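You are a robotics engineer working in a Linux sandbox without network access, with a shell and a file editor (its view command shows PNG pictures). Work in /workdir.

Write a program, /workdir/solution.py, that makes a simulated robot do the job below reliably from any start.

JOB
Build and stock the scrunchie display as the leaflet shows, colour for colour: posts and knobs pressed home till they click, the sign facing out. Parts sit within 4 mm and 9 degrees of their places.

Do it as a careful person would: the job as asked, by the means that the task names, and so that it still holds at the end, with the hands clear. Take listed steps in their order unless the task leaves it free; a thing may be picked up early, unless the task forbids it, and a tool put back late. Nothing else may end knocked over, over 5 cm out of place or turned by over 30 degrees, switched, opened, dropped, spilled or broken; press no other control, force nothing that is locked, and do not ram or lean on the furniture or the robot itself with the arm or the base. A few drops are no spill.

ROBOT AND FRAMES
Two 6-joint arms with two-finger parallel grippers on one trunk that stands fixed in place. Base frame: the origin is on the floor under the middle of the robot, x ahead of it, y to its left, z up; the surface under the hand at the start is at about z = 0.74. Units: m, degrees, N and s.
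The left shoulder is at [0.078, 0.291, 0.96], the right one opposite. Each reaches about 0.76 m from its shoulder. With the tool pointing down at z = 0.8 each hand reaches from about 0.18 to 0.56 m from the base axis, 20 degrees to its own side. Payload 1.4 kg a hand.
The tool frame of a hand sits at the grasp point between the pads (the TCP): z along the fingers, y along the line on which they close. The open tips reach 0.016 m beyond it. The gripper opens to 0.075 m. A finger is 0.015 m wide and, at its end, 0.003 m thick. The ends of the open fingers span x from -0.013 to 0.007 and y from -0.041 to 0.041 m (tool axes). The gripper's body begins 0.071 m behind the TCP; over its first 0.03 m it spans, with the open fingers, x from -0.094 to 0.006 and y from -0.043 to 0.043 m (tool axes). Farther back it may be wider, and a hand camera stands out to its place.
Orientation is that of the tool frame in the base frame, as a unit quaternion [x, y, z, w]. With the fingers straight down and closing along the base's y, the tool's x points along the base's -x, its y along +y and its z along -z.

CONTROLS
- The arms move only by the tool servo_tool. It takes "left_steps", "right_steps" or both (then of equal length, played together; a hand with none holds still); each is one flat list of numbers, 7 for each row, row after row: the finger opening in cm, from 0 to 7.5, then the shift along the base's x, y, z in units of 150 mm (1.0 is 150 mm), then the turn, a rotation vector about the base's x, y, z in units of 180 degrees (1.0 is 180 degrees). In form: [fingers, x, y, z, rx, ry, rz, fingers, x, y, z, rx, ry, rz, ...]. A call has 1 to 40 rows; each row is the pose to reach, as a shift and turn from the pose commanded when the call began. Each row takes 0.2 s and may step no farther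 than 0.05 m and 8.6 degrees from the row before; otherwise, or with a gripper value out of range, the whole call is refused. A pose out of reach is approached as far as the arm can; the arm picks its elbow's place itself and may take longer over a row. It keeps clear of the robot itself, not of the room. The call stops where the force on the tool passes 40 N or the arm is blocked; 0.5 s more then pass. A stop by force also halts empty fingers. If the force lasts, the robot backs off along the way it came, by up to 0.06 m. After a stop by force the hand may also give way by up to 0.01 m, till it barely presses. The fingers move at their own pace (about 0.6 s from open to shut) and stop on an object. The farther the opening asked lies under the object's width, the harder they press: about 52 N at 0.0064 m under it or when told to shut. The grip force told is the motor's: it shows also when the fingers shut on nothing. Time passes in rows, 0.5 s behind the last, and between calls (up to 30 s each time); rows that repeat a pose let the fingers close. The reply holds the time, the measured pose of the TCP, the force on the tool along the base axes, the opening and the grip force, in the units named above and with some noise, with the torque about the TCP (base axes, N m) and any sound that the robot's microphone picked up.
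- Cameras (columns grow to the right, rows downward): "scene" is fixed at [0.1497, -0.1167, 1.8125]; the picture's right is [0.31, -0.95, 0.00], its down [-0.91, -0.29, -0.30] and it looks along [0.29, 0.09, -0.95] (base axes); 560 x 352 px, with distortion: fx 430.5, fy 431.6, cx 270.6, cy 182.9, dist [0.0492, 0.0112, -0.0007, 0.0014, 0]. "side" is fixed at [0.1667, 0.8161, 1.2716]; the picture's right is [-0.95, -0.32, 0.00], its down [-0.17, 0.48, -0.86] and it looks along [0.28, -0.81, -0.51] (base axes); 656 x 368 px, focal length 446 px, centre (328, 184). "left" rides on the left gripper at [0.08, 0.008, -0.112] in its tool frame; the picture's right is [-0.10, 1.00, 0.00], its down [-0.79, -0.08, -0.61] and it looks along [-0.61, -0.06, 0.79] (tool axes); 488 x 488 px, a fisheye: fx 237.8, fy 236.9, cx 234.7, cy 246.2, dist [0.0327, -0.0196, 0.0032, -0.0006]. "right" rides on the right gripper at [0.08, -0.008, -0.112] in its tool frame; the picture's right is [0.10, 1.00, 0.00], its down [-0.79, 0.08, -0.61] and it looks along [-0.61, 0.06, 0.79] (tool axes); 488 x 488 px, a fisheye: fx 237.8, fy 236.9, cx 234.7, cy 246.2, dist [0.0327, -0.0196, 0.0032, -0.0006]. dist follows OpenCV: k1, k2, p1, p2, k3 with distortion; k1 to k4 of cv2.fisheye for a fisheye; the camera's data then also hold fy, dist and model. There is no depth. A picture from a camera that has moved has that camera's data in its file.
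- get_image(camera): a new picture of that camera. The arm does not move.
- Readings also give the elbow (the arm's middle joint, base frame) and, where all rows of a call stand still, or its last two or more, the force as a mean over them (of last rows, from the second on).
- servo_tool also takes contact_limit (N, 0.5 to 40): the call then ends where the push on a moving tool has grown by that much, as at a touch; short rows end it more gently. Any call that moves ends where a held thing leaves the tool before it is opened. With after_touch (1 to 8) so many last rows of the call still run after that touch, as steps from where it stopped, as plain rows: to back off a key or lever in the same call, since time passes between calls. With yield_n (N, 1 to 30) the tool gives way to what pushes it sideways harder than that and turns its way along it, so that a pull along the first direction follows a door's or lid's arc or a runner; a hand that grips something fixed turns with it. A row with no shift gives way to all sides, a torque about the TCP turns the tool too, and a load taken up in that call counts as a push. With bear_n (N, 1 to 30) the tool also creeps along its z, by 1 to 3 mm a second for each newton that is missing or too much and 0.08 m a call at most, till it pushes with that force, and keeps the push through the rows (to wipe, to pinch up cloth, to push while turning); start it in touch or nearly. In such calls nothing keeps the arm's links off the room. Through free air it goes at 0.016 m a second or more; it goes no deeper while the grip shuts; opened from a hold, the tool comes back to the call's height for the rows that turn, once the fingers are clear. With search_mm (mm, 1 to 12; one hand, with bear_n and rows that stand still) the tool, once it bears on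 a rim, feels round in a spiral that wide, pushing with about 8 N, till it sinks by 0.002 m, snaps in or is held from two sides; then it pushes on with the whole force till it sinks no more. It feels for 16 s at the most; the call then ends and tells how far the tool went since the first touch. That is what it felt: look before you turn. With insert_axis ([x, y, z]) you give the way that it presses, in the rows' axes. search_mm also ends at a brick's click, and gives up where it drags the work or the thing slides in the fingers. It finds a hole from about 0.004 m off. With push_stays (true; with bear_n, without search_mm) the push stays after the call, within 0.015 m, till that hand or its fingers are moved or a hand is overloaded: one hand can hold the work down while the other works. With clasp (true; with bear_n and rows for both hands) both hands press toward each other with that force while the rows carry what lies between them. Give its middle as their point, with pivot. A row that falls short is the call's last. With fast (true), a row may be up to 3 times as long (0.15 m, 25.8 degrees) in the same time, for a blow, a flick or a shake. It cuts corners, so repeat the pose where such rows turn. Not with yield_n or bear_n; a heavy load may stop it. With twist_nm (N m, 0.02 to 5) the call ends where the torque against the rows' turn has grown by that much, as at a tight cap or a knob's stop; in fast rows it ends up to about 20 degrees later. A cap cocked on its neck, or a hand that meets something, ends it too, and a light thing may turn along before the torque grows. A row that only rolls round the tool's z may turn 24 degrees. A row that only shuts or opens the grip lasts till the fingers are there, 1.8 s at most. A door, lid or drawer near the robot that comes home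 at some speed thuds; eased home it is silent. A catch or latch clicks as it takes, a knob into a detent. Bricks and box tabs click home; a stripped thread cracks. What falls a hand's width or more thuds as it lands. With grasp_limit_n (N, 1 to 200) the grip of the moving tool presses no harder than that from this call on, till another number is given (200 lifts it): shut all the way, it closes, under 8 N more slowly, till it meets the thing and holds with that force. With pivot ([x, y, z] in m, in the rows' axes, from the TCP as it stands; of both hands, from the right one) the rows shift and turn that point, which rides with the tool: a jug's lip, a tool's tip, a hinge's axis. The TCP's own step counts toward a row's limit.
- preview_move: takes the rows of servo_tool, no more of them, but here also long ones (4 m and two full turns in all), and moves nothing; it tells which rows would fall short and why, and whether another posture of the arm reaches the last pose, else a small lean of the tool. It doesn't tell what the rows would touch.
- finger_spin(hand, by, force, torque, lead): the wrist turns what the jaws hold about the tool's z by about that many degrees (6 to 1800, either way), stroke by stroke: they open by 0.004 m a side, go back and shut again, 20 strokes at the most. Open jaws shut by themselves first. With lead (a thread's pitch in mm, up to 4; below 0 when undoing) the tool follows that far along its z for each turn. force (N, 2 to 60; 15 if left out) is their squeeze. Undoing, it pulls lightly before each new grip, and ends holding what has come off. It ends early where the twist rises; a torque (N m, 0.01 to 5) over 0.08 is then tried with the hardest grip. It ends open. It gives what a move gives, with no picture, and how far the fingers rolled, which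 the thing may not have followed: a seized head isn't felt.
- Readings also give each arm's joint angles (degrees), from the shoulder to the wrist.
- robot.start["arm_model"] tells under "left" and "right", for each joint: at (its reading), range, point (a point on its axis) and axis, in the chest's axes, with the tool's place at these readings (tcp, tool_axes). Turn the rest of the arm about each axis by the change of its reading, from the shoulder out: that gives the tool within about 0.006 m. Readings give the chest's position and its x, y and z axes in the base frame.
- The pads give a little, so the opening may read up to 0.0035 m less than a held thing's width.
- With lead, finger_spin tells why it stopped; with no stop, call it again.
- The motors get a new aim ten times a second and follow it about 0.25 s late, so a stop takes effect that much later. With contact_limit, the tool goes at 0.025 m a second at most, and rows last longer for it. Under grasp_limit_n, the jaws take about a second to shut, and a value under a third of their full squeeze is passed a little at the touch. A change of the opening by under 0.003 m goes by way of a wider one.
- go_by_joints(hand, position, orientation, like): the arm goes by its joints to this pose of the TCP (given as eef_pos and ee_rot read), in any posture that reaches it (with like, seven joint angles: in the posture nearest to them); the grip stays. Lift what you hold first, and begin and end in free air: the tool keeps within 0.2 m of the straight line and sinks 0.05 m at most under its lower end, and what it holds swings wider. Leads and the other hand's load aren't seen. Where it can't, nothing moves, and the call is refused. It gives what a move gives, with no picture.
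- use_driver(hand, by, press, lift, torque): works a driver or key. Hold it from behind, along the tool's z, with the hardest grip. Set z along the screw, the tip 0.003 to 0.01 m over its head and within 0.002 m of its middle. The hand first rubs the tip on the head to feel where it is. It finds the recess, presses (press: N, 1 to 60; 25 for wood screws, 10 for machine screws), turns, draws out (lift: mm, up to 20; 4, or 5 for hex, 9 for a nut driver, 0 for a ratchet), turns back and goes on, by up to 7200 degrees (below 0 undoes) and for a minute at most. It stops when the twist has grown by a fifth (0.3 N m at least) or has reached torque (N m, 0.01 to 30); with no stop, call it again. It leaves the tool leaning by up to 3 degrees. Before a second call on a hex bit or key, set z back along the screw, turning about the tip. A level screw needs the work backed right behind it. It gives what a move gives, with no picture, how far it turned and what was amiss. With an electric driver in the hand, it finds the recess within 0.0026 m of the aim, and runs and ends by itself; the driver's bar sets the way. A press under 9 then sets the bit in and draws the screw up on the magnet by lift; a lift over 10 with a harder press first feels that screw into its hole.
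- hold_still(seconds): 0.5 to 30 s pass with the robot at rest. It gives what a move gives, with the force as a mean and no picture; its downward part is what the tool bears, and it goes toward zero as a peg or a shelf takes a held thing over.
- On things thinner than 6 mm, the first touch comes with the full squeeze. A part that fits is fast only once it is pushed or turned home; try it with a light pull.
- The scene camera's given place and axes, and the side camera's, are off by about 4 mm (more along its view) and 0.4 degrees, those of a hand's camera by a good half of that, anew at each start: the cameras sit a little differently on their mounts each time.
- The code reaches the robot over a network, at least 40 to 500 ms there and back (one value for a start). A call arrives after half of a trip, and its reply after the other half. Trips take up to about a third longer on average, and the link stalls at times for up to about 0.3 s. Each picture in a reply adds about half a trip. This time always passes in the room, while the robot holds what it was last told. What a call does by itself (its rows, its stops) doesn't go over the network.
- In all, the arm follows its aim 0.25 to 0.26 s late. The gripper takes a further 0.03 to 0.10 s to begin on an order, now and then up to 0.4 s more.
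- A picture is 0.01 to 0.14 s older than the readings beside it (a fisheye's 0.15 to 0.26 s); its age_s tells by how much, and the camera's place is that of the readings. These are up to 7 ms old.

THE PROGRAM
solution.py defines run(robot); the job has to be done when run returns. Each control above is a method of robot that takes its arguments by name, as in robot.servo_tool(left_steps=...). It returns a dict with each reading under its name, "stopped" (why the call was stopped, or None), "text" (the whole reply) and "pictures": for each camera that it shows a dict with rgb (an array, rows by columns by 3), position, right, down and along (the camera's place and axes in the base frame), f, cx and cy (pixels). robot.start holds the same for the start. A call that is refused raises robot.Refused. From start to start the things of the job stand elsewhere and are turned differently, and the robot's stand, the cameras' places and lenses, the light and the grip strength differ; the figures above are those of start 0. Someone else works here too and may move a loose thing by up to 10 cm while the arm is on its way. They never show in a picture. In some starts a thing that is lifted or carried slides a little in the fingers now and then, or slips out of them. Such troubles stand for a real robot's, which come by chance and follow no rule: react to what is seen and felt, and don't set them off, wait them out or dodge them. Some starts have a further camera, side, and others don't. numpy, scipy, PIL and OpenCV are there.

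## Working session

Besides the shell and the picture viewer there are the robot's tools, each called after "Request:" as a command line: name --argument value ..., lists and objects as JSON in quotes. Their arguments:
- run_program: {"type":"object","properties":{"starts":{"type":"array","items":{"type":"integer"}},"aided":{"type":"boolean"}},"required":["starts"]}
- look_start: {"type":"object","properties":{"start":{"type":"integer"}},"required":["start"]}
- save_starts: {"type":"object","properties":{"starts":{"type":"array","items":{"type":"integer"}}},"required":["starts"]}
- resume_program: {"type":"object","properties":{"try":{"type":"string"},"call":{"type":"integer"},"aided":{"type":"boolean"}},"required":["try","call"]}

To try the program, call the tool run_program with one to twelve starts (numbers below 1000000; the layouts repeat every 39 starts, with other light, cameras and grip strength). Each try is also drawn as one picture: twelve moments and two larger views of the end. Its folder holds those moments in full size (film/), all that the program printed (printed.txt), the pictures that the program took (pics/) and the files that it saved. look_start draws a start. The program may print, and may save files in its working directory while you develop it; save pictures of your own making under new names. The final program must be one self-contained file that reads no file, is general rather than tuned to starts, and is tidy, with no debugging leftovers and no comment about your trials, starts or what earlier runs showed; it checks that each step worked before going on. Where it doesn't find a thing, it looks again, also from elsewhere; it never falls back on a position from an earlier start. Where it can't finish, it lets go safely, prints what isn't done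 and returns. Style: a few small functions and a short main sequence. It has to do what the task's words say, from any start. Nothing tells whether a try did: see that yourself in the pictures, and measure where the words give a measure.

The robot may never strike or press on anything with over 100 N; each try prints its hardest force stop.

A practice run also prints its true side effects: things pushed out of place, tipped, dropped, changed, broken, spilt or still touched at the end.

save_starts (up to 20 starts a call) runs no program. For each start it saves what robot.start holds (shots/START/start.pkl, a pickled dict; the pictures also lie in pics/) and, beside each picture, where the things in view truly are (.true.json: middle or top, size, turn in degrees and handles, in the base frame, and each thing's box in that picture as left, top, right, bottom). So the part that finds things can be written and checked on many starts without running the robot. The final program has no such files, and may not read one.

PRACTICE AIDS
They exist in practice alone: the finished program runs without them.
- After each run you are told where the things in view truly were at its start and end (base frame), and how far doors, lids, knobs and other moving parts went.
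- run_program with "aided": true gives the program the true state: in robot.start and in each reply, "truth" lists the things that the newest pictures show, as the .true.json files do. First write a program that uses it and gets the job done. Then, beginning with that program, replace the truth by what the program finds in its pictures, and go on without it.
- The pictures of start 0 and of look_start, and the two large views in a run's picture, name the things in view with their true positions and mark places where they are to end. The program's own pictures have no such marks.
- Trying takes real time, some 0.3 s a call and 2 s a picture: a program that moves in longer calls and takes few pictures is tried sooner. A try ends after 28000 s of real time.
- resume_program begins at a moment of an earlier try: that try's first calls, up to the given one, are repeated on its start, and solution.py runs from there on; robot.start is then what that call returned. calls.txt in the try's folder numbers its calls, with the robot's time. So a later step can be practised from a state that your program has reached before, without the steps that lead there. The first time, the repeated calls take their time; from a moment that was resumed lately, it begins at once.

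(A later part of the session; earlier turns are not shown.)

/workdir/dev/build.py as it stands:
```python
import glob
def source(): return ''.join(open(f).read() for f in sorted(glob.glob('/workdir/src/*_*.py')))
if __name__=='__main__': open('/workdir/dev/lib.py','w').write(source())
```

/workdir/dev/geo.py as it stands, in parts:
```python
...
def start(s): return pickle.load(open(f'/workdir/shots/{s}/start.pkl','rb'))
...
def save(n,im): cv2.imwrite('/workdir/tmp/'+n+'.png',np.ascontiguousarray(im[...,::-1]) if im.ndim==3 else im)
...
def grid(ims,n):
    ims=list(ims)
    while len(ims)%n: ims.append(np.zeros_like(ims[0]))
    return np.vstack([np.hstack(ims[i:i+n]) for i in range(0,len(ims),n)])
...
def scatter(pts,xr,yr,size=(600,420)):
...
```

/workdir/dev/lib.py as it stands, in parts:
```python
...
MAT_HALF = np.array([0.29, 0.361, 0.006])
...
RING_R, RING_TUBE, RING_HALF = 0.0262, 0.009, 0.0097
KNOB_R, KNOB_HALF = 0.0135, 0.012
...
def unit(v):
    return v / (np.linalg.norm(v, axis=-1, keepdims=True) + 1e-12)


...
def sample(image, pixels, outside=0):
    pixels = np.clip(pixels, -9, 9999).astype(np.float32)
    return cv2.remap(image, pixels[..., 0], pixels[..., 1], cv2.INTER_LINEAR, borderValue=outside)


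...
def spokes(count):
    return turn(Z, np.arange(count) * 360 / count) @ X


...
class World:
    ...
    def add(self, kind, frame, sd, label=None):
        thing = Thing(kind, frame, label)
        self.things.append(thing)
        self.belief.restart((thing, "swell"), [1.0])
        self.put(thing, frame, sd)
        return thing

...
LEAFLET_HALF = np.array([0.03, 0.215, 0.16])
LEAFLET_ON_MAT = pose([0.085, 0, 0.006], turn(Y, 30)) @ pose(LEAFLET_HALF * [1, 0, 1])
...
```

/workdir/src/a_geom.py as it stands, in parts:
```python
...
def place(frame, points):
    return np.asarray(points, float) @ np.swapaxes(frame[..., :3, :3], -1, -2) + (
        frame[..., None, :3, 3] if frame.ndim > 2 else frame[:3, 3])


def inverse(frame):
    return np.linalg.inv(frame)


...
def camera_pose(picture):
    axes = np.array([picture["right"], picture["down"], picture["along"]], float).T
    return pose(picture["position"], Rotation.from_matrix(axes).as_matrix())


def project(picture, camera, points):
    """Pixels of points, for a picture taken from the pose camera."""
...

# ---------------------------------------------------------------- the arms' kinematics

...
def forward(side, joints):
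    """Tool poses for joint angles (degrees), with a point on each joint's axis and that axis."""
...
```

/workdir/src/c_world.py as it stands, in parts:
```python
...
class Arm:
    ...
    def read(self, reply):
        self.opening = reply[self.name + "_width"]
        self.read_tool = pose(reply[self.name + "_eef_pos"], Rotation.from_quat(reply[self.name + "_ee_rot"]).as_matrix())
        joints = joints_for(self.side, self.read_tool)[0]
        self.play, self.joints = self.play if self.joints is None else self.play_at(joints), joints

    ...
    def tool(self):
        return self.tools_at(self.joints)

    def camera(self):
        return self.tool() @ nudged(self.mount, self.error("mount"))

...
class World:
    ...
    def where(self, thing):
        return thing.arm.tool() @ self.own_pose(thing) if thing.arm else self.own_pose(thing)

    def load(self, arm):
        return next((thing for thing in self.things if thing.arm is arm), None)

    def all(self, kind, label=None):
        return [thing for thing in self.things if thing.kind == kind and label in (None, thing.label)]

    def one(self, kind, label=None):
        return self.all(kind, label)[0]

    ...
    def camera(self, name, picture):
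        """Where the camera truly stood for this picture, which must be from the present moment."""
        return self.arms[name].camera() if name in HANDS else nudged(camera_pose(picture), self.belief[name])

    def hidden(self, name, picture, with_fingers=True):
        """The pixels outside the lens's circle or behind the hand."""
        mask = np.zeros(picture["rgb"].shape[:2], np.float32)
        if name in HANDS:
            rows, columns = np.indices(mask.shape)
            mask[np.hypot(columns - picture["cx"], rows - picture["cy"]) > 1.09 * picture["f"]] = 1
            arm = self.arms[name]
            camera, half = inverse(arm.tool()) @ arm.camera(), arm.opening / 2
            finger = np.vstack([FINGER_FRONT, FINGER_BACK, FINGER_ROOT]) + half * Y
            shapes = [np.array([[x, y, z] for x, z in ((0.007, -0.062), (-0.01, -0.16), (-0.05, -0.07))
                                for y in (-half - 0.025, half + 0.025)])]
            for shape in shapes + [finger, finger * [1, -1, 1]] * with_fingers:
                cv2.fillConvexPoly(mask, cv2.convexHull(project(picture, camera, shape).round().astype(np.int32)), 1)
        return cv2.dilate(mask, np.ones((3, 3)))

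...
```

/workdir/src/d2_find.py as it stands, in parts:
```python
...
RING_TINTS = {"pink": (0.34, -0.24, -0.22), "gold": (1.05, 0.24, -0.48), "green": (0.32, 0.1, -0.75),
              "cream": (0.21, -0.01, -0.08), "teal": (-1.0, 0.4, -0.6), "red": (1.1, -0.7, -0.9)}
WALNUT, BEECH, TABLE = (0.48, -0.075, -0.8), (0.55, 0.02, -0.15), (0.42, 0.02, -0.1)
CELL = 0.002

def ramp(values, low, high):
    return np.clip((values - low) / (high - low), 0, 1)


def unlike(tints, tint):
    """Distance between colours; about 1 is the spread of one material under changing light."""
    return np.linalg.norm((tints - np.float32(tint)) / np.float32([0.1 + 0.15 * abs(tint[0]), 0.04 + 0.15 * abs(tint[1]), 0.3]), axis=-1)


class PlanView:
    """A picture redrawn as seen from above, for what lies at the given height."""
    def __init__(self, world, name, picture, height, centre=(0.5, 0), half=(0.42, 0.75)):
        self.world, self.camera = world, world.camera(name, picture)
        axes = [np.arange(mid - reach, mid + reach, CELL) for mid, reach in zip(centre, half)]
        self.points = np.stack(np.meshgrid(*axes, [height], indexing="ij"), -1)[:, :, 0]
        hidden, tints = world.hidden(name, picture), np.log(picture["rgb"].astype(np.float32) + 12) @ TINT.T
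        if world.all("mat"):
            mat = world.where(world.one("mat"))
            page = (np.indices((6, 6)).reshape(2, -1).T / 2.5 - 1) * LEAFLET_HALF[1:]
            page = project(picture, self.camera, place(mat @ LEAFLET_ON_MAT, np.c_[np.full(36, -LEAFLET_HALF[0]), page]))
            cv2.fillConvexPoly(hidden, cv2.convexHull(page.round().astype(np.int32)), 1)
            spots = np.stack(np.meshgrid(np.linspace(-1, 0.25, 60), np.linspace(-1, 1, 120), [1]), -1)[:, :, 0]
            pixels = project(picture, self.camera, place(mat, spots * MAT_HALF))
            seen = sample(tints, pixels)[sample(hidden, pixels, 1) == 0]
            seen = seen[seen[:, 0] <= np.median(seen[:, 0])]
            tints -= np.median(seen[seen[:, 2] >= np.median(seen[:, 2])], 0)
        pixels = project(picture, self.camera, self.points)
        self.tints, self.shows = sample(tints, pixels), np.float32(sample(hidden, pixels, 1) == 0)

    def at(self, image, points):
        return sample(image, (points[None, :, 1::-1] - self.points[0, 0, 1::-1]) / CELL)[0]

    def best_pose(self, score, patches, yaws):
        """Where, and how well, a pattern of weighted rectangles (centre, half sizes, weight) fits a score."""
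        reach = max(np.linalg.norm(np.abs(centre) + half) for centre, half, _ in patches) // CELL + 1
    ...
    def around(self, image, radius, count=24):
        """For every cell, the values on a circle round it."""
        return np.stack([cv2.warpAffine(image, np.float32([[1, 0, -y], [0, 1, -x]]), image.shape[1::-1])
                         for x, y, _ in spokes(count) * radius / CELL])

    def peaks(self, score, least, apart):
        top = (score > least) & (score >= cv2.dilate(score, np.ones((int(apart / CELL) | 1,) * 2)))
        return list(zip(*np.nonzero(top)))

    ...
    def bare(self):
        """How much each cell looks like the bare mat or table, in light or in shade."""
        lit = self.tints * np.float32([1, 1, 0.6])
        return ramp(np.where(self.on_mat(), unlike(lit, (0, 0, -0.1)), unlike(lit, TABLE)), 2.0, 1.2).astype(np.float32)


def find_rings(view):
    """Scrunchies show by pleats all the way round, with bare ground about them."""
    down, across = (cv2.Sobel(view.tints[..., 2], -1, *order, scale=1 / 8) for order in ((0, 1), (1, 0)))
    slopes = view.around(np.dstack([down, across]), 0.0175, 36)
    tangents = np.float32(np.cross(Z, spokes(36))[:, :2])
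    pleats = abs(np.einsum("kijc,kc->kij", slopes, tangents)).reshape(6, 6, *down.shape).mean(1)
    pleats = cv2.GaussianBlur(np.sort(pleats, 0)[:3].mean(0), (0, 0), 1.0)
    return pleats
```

View /workdir/tmp/a.png

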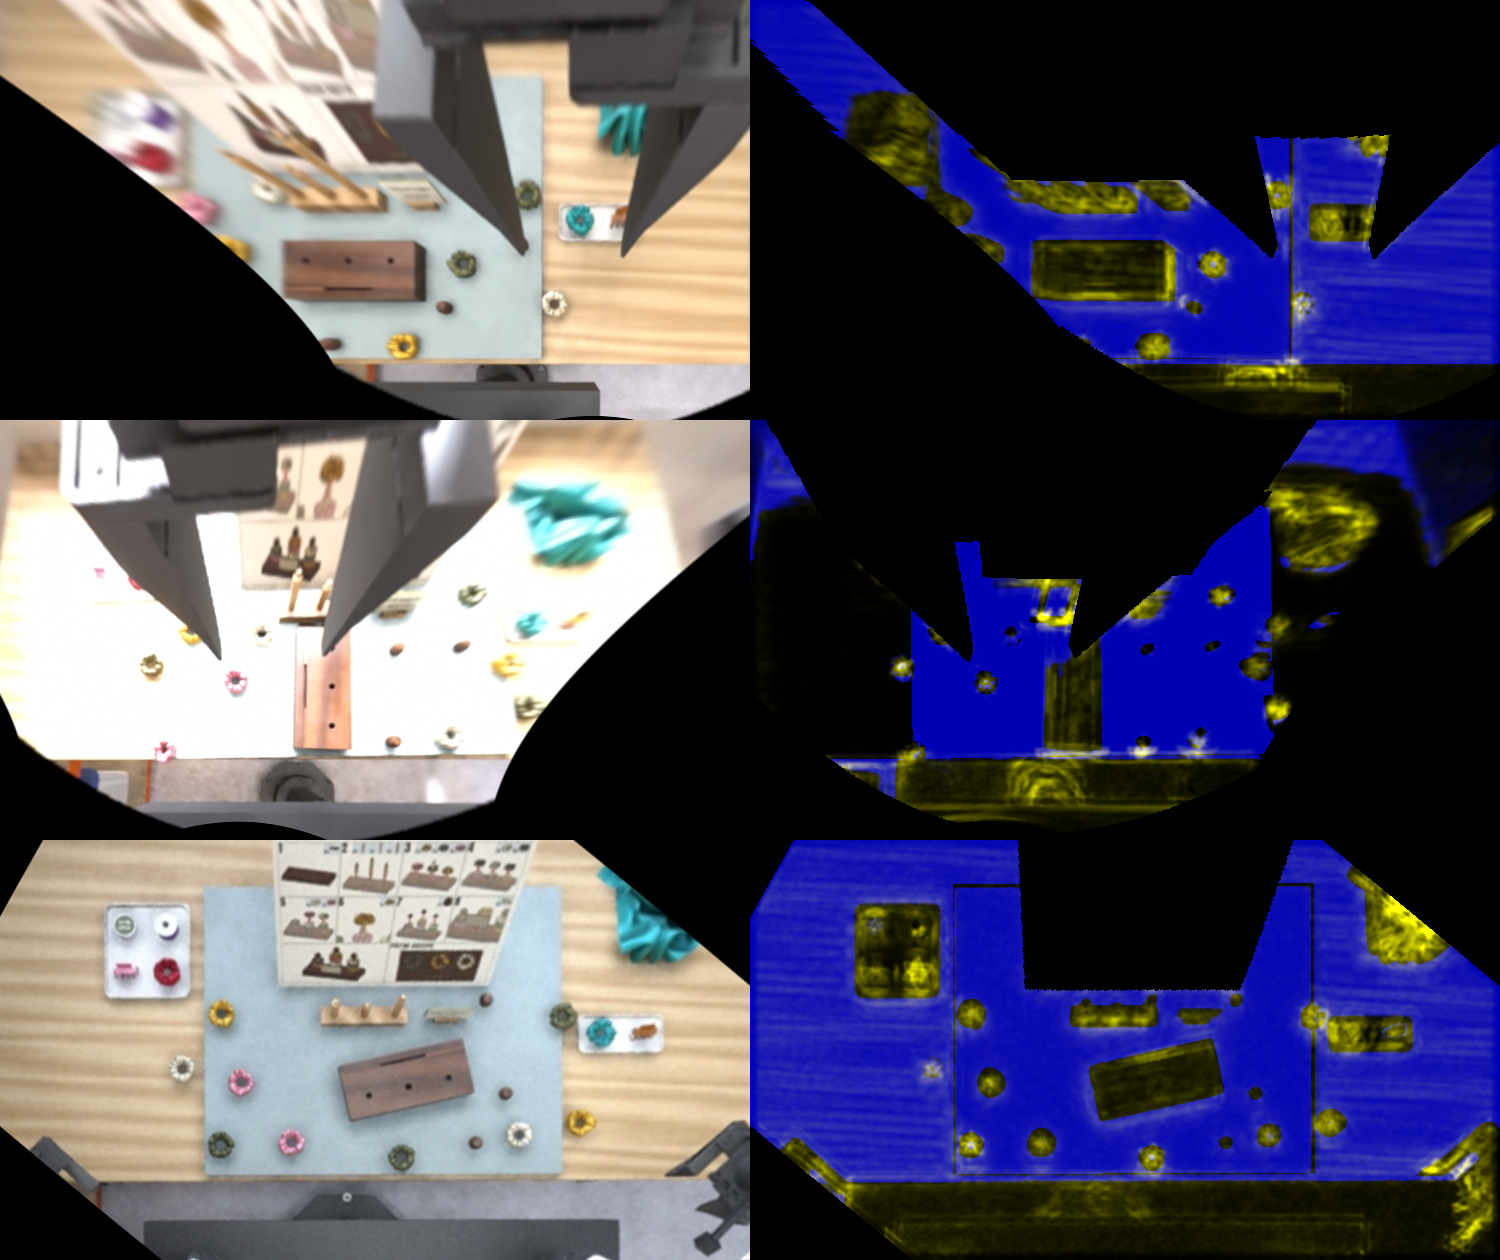

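```bash
cd /workdir/dev; export OMP_NUM_THREADS=1 OPENBLAS_NUM_THREADS=1; cat > t24.py <<'E'
from dbg import *
r=[]
for s in range(40):
    P=geo.start(s)['pictures']
    r+= [((P[n]['rgb'].min(2)>250).mean().round(3),s,n) for n in P]
r.sort(reverse=True); print(r[:10])
P=geo.start(27)['pictures']; Q=geo.start(r[1][1])['pictures']
geo.save('a',geo.grid([cv2.resize(p[n]['rgb'],(488,400)) for p in(P,Q) for n in('scene','left','right')],3))
E
python t24.py
```

```text
[(np.float64(0.365), 27, 'left'), (np.float64(0.082), 18, 'left'), (np.float64(0.053), 25, 'scene'), (np.float64(0.052), 24, 'side'), (np.float64(0.05), 0, 'side'), (np.float64(0.049), 17, 'side'), (np.float64(0.048), 4, 'scene'), (np.float64(0.043), 26, 'scene'), (np.float64(0.04), 5, 'scene'), (np.float64(0.039), 18, 'side')]
```

View /workdir/tmp/a.png

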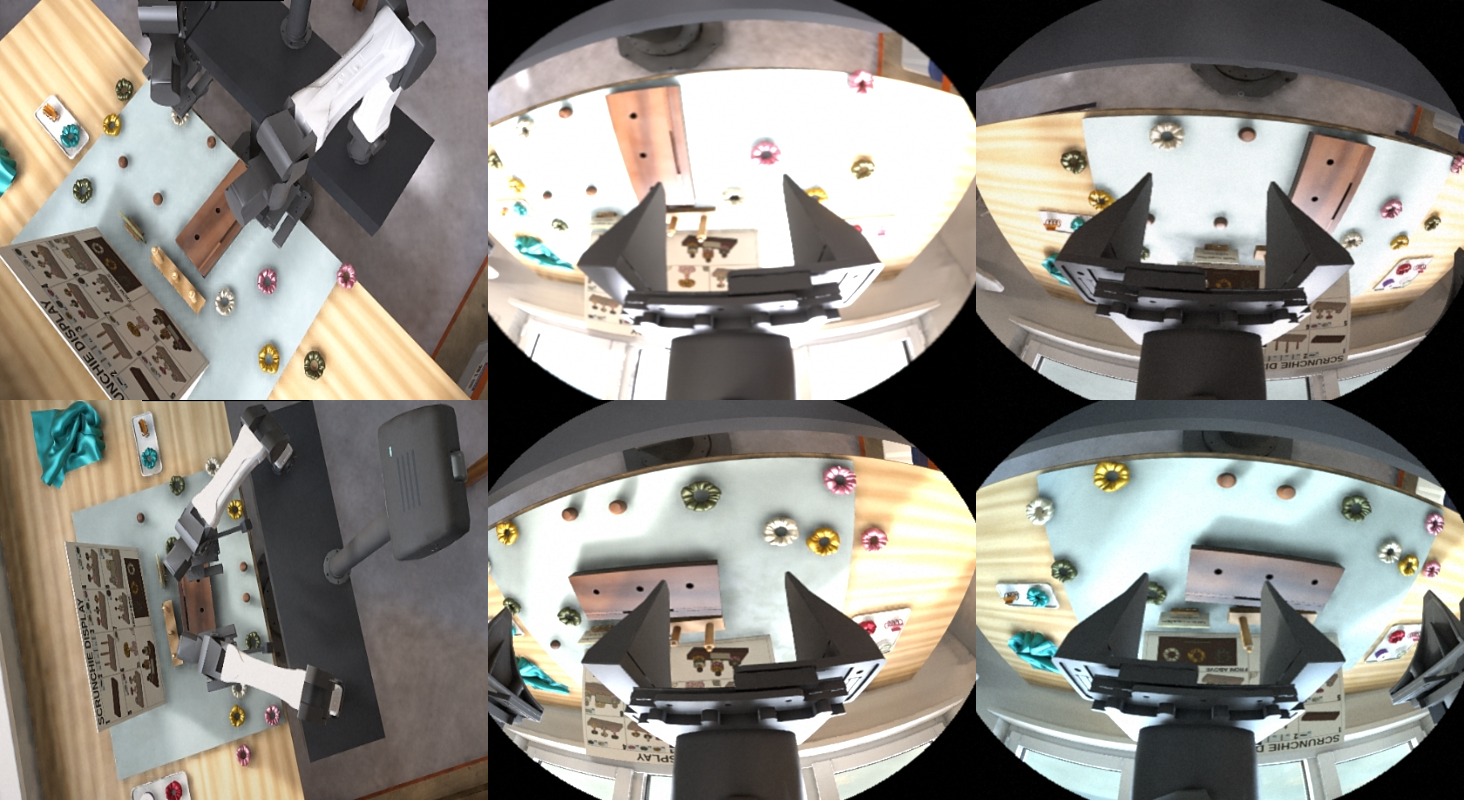

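```bash
cd /workdir; export OMP_NUM_THREADS=1 OPENBLAS_NUM_THREADS=1; python - <<'E'
import re
p='src/c_world.py'; s=open(p).read()
s=s.replace('''                cv2.fillConvexPoly(mask, cv2.convexHull(project(picture, camera, shape).round().astype(np.int32)), 1)
        return''','''                cover(mask, project(picture, camera, shape))
        else:
            ball = 0.06 * np.vstack([spokes(8), Z, -Z])
            for arm in self.arms.values():
                links = np.vstack([forward(arm.side, arm.joints)[1][:5], place(arm.tool(), [-0.1 * Z - 0.03 * X, -0.03 * Z]),
                                   arm.camera()[:3, 3]])
                for link in zip(links, links[1:]):
                    cover(mask, project(picture, camera_pose(picture), np.vstack([end + ball for end in link])))
        return''').replace('behind the hand."""','behind the robot."""')
open(p,'w').write(s)
p='src/a_geom.py'; s=open(p).read()
s=s.replace('''# ---------------------------------------------------------------- the arms' kinematics''','''def cover(mask, pixels):
    cv2.fillConvexPoly(mask, cv2.convexHull(pixels.round().astype(np.int32)), 1)


# ---------------------------------------------------------------- the arms' kinematics''')
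open(p,'w').write(s)
p='src/d2_find.py'; s=open(p).read()
s=s.replace('''            page = project(picture, self.camera, place(mat @ LEAFLET_ON_MAT, np.c_[np.full(36, -LEAFLET_HALF[0]), page]))
            cv2.fillConvexPoly(hidden, cv2.convexHull(page.round().astype(np.int32)), 1)
''','''            cover(hidden, project(picture, self.camera, place(mat @ LEAFLET_ON_MAT, np.c_[np.full(36, -LEAFLET_HALF[0]), page])))
''')
s=s[:s.index('def find_rings')]+'''def ring_cues(view):
    """Scrunchies show by pleats all the way round, with bare ground about them."""
    down, across = (cv2.Sobel(view.tints[..., 2], -1, *order, scale=1 / 8) for order in ((0, 1), (1, 0)))
    slopes = view.around(np.dstack([down, across]), 0.0175, 36)
    tangents = np.float32(np.cross(Z, spokes(36))[:, :2])
    pleats = abs(np.einsum("kijc,kc->kij", slopes, tangents)).reshape(6, 6, *down.shape).mean(1)
    pleats = cv2.GaussianBlur(np.sort(pleats, 0)[:3].mean(0), (0, 0), 1.0)
    soft = cv2.GaussianBlur(view.tints, (0, 0), 1.0) * np.float32([1, 2.5, 0.5])
    tube, outside = view.around(soft, 0.018), view.around(soft, 0.034)
    tint = tube.mean(0)
    even = np.linalg.norm((tube - tint)[..., :2], axis=-1).mean(0)
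    rim = np.sort(np.linalg.norm(outside - tint, axis=-1), 0)[3:12].mean(0)
    hole = np.linalg.norm(soft - tint, axis=-1)
    busy = cv2.GaussianBlur(np.hypot(down, across), (0, 0), 1.0)
    calm = np.sort(view.around(busy, 0.038), 0)[:16].mean(0)
    return pleats, even, rim, hole, calm, view.around(view.bare(), 0.038).mean(0), tint / np.float32([1, 2.5, 0.5])
'''
open(p,'w').write(s)
E
cd dev; python build.py; cat > t25.py <<'E'
from dbg import *
V=pickle.load(open('../tmp/views.pkl','rb')); rows=[]
for s,tag,name,pic,w in V:
    v=PlanView(w,name,pic,0.764); *F,tint=ring_cues(v); pleats,even,rim,hole,calm,bare=F
    ok=(v.around(v.shows,0.03).mean(0)>0.95)&(v.shows>0)
    d=v.points-v.camera[:3,3]; ok&=np.hypot(d[...,0],d[...,1])<1.0*-d[...,2]
    loc=place(inverse(w.where(w.one('mat'))),v.points); ok&=loc[...,0]>-0.30
    sc=cv2.GaussianBlur(np.sqrt(pleats)*(rim+0.3*hole)/(even+0.1),(0,0),1)*ok
    R=[t for t in w.all('ring')]; P=np.array([w.where(t)[:2,3] for t in R])
    for ij in v.peaks(sc,0.03,0.04):
        e=np.linalg.norm(P-v.points[ij][:2],axis=1); k=e.argmin()
        cls=min(RING_TINTS,key=lambda c:unlike(tint[ij],RING_TINTS[c]))
        rows.append(dict(s=s,name=name,tag=tag,lbl=R[k].label if e[k]<0.014 else 'none',e=e[k],f=[x[ij] for x in F],sc=sc[ij],tint=tint[ij],cls=cls,u=unlike(tint[ij],RING_TINTS[cls]),p=v.points[ij]))
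pickle.dump(rows,open('../tmp/rows.pkl','wb'))
E
time python t25.py; cat > t26.py <<'E'
from dbg import *
rows=pickle.load(open('../tmp/rows.pkl','rb'))
rows=[r for r in rows if r['lbl']!='none' or r['cls'] not in('teal','red')]
rows.sort(key=lambda r:r['lbl']!='none')
g=lambda fx,fy,xr,yr:geo.scatter([(fx(r),fy(r),r['lbl']) for r in rows],xr,yr)
f=lambda k:(lambda r:r['f'][k])
geo.save('a',geo.grid([g(f(0),f(2),(0,0.1),(0,1.5)),g(f(1),f(3),(0,0.3),(0,1.2)),g(f(4),f(5),(0,0.06),(0,1.05)),g(lambda r:r['sc'],lambda r:r['u'],(0,1.2),(0,4)),g(lambda r:r['sc'],f(5),(0,1.2),(0,1.05)),g(lambda r:r['sc'],lambda r:r['e'],(0,1.2),(0,0.03))],3))
print([(r['s'],r['name'],r['lbl'],r['cls']) for r in rows if r['lbl']!='none' and r['lbl']!=r['cls']])
E
python t26.py
```

```text
[(6, 'scene', 'gold', 'green'), (9, 'scene', 'gold', 'green'), (14, 'left', 'cream', 'green')]
real	3m13.577s
user	2m55.368s
sys	0m51.446s
```

View /workdir/tmp/a.png

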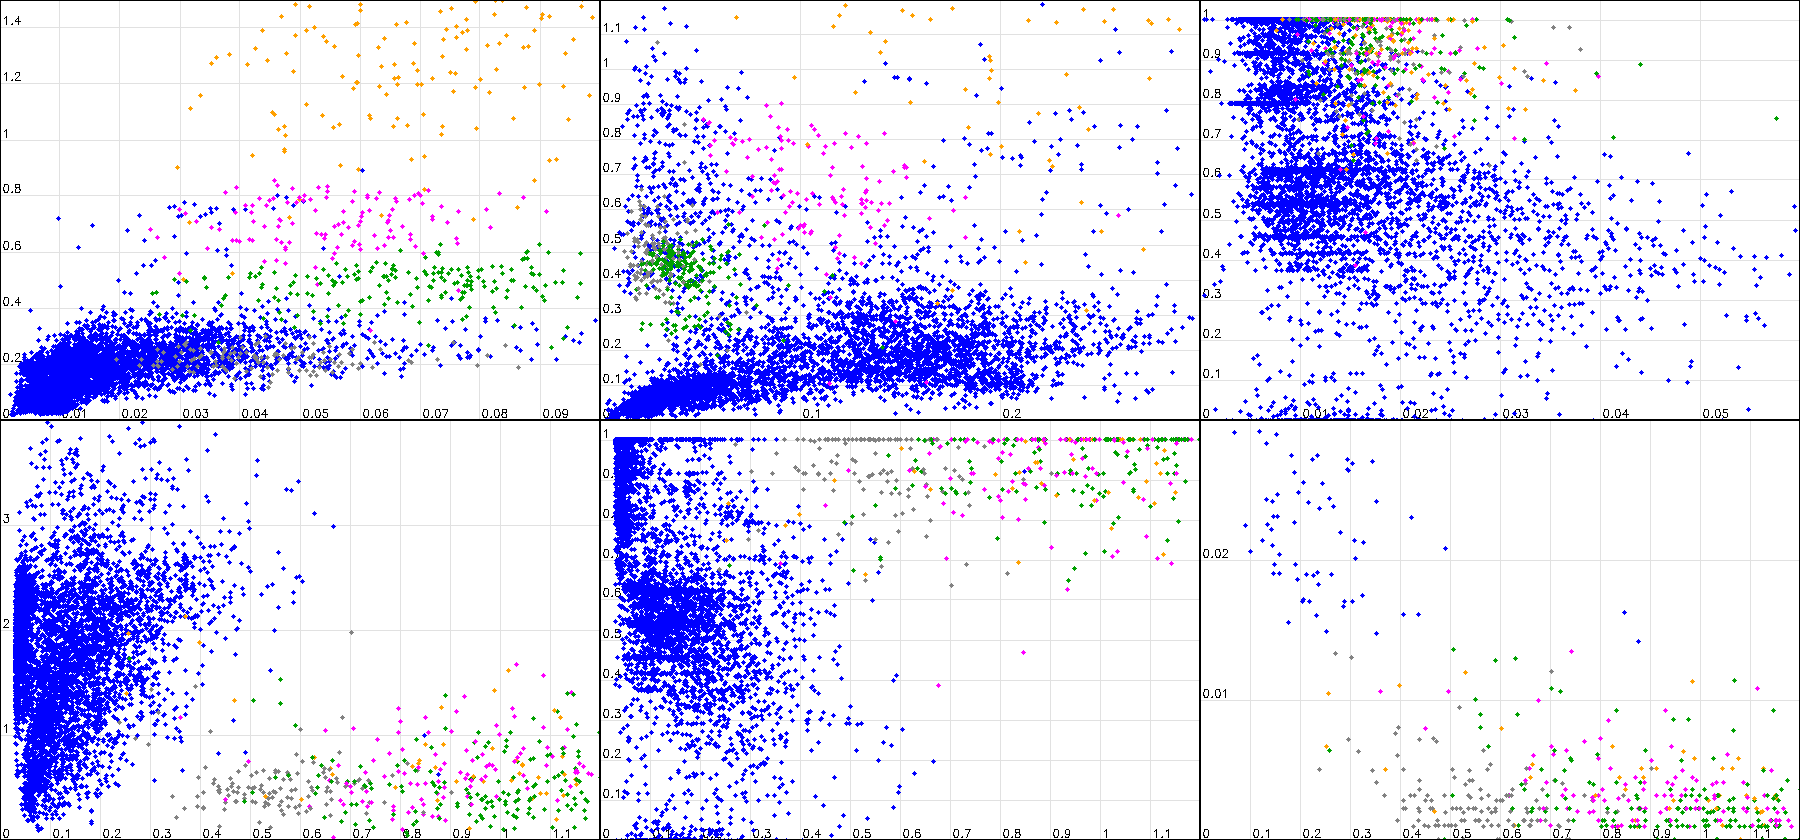

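```bash
cd /workdir; export OMP_NUM_THREADS=1 OPENBLAS_NUM_THREADS=1; python - <<'E'
p='src/d2_find.py'; s=open(p).read()
s=s[:s.index('    def peaks(')]+'''    def peaks(self, score, least, radius):
        """The cells, best first, where the score peaks and a thing of this radius is in full view."""
        whole = cv2.erode(self.shows, np.ones((int(1.6 * radius / CELL) | 1,) * 2))
        score = cv2.GaussianBlur(score, (0, 0), 1.0) * self.reachable
        top = (score > least) & (whole > 0) & (score >= cv2.dilate(score, np.ones((int(2 * radius / CELL) | 1,) * 2)))
        return sorted(((score[cell], cell) for cell in zip(*np.nonzero(top))), reverse=True)

    def likeness(self, tint):
        return np.float32(ramp(unlike(self.tints, tint), 2.2, 1.2))


def find_rings(view):
    """Scrunchies: pleats all the way round, one colour, a hole, and bare ground about them."""
    slopes = np.dstack([cv2.Sobel(view.tints[..., 2], -1, *order, scale=1 / 8) for order in ((0, 1), (1, 0))])
    pleats = abs(np.einsum("kijc,kc->kij", view.around(slopes, 0.0175, 36), np.float32(np.cross(Z, spokes(36))[:, :2])))
    pleats = np.sort(pleats.reshape(6, 6, *view.shows.shape).mean(1), 0)[:3].mean(0)
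    weights = np.float32([1, 2.5, 0.5])
    soft = cv2.GaussianBlur(view.tints, (0, 0), 1.0) * weights
    tube = view.around(soft, 0.018, 16)
    tint = tube.mean(0)
    mottle = np.linalg.norm((tube - tint)[..., :2], axis=-1).mean(0)
    rim = np.sort(np.linalg.norm(view.around(soft, 0.034, 16) - tint, axis=-1), 0)[2:8].mean(0)
    score = np.sqrt(pleats) * (rim + 0.3 * np.linalg.norm(soft - tint, axis=-1)) / (mottle + 0.1)
    misfits = np.stack([unlike(tint / weights, known) for known in RING_TINTS.values()])
    score *= ramp(view.around(view.bare, 0.038, 16).mean(0), 0.3, 0.75) * ramp(misfits.min(0), 2.6, 1.3)
    return [(sure, view.points[cell], "ring", list(RING_TINTS)[misfits[:, cell[0], cell[1]].argmin()])
            for sure, cell in view.peaks(score, LEAST, RING_R)]


def find_knobs(view):
    """Knobs: small round patches of dark wood with none of it about them."""
    wood = view.likeness(WALNUT)
    score = (view.around(wood, 0.008, 12).mean(0) + wood) / 2 * ramp(view.around(wood, 0.021).mean(0), 0.4, 0.1)
    score *= ramp(view.around(view.bare, 0.022).mean(0), 0.3, 0.7)
    return [(sure, view.points[cell], "knob", None) for sure, cell in view.peaks(score, LEAST, KNOB_R)]
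'''
s=s.replace('''        self.tints, self.shows = sample(tints, pixels), np.float32(sample(hidden, pixels, 1) == 0)
''','''        self.tints, self.shows = sample(tints, pixels), np.float32(sample(hidden, pixels, 1) == 0)
        if world.all("mat"):
            local, lit = place(inverse(mat), self.points), self.tints * np.float32([1, 1, 0.6])
            on_mat, slant = np.all(abs(local[..., :2]) < MAT_HALF[:2], -1), unit(self.camera[:3, 3] - self.points)
            self.bare = np.float32(ramp(np.where(on_mat, unlike(lit, (0, 0, -0.1)), unlike(lit, TABLE)), 2.0, 1.2))
            self.reachable = (local[..., 0] > -MAT_HALF[0] - 0.015) & (slant[..., 2] > 0.65)
''').replace('CELL = 0.002','CELL, LEAST = 0.002, 0.1')
s=s.replace('''    return np.linalg.norm((tints - np.float32(tint)) / np.float32([0.1 + 0.15 * abs(tint[0]), 0.04 + 0.15 * abs(tint[1]), 0.3]), axis=-1)''','''    tint = np.float32(tint)
    return np.linalg.norm((tints - tint) / (np.float32([0.1, 0.04, 0.3]) + 0.15 * abs(tint)), axis=-1)''')
open(p,'w').write(s)
E
cd dev; python build.py; cat > t25.py <<'E'
from dbg import *
import sys
from multiprocessing import Pool
V=pickle.load(open('../tmp/views.pkl','rb'))
def job(i):
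    s,tag,name,pic,w=V[i]; rows=[]; v=PlanView(w,name,pic,0.762,(0.42,0.05),(0.3,0.6))
    for kind,f in (('ring',find_rings),('knob',find_knobs)):
        if kind not in sys.argv: continue
        R=w.all(kind); P=np.array([w.where(t)[:3,3] for t in R]); got=set()
        for sc,p,_,lbl in f(v):
            e=np.linalg.norm((P-p)[:,:2],axis=1); k=e.argmin(); true=e[k]<0.018
            if true: got.add(k)
            rows.append(dict(i=i,s=s,name=name,kind=kind,lbl=(R[k].label or 'knob') if true else 'none',cls=lbl or 'knob',sc=sc,e=e[k],p=p))
        for k,t in enumerate(R):
            pts=P[k]+spokes(12)*(0.032 if kind=='ring' else 0.017)
            if k not in got and v.at(v.shows*v.reachable,pts).min()>0.99: rows.append(dict(i=i,s=s,name=name,kind=kind,lbl=t.label or 'knob',cls='miss',sc=0,e=0,p=P[k]))
    return rows
with Pool(2) as p: rows=sum(p.map(job,range(len(V))),[])
pickle.dump(rows,open('../tmp/rows.pkl','wb')); ims=[]
for kind in('ring','knob'):
    T=sorted([r for r in rows if r['kind']==kind and r['lbl']!='none'],key=lambda r:r['sc']); F=sorted([r for r in rows if r['kind']==kind and r['lbl']=='none' and r['cls'] not in('red','teal')],key=lambda r:-r['sc'])
    if not T: continue
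    print(kind,len(T),'true pct',np.percentile([r['sc'] for r in T],[1,3,10,50]),'err',np.percentile([r['e'] for r in T],[50,90,99]),'wrong',[(r['s'],r['name'],r['lbl'],r['cls'],round(r['sc'],2)) for r in T if r['cls'] not in(r['lbl'],'miss')])
    for r in T[:24]+F[:24]:
        s,tag,name,pic,w=V[r['i']]; g=np.stack(np.meshgrid(np.linspace(.06,-.06,130),np.linspace(.06,-.06,130),[0],indexing='ij'),-1)[:,:,0]+r['p']
        im=sample(pic['rgb'],project(pic,w.camera(name,pic),g)); cv2.putText(im,f"{s}{name[0]} {r['sc']:.2f} {r['cls']}",(2,12),0,0.42,(255,0,0) if r['lbl']=='none' else (0,0,255)); ims.append(im)
    while len(ims)%12: ims.append(ims[0]*0)
geo.save('a',geo.grid(ims,12))
E
time python t25.py ring knob
```

```text
ring 654 true pct [0.2282 0.3446 0.4888 0.9661] err [0.0022 0.0058 0.0138] wrong [(15, 'scene', 'gold', 'green', np.float32(0.23)), (14, 'scene', 'gold', 'green', np.float32(0.23)), (6, 'scene', 'gold', 'green', np.float32(0.26))]
knob 179 true pct [0.5564 0.6551 0.8108 0.9402] err [0.0022 0.0057 0.0128] wrong []
real	1m2.759s
user	1m41.580s
sys	0m11.573s
```

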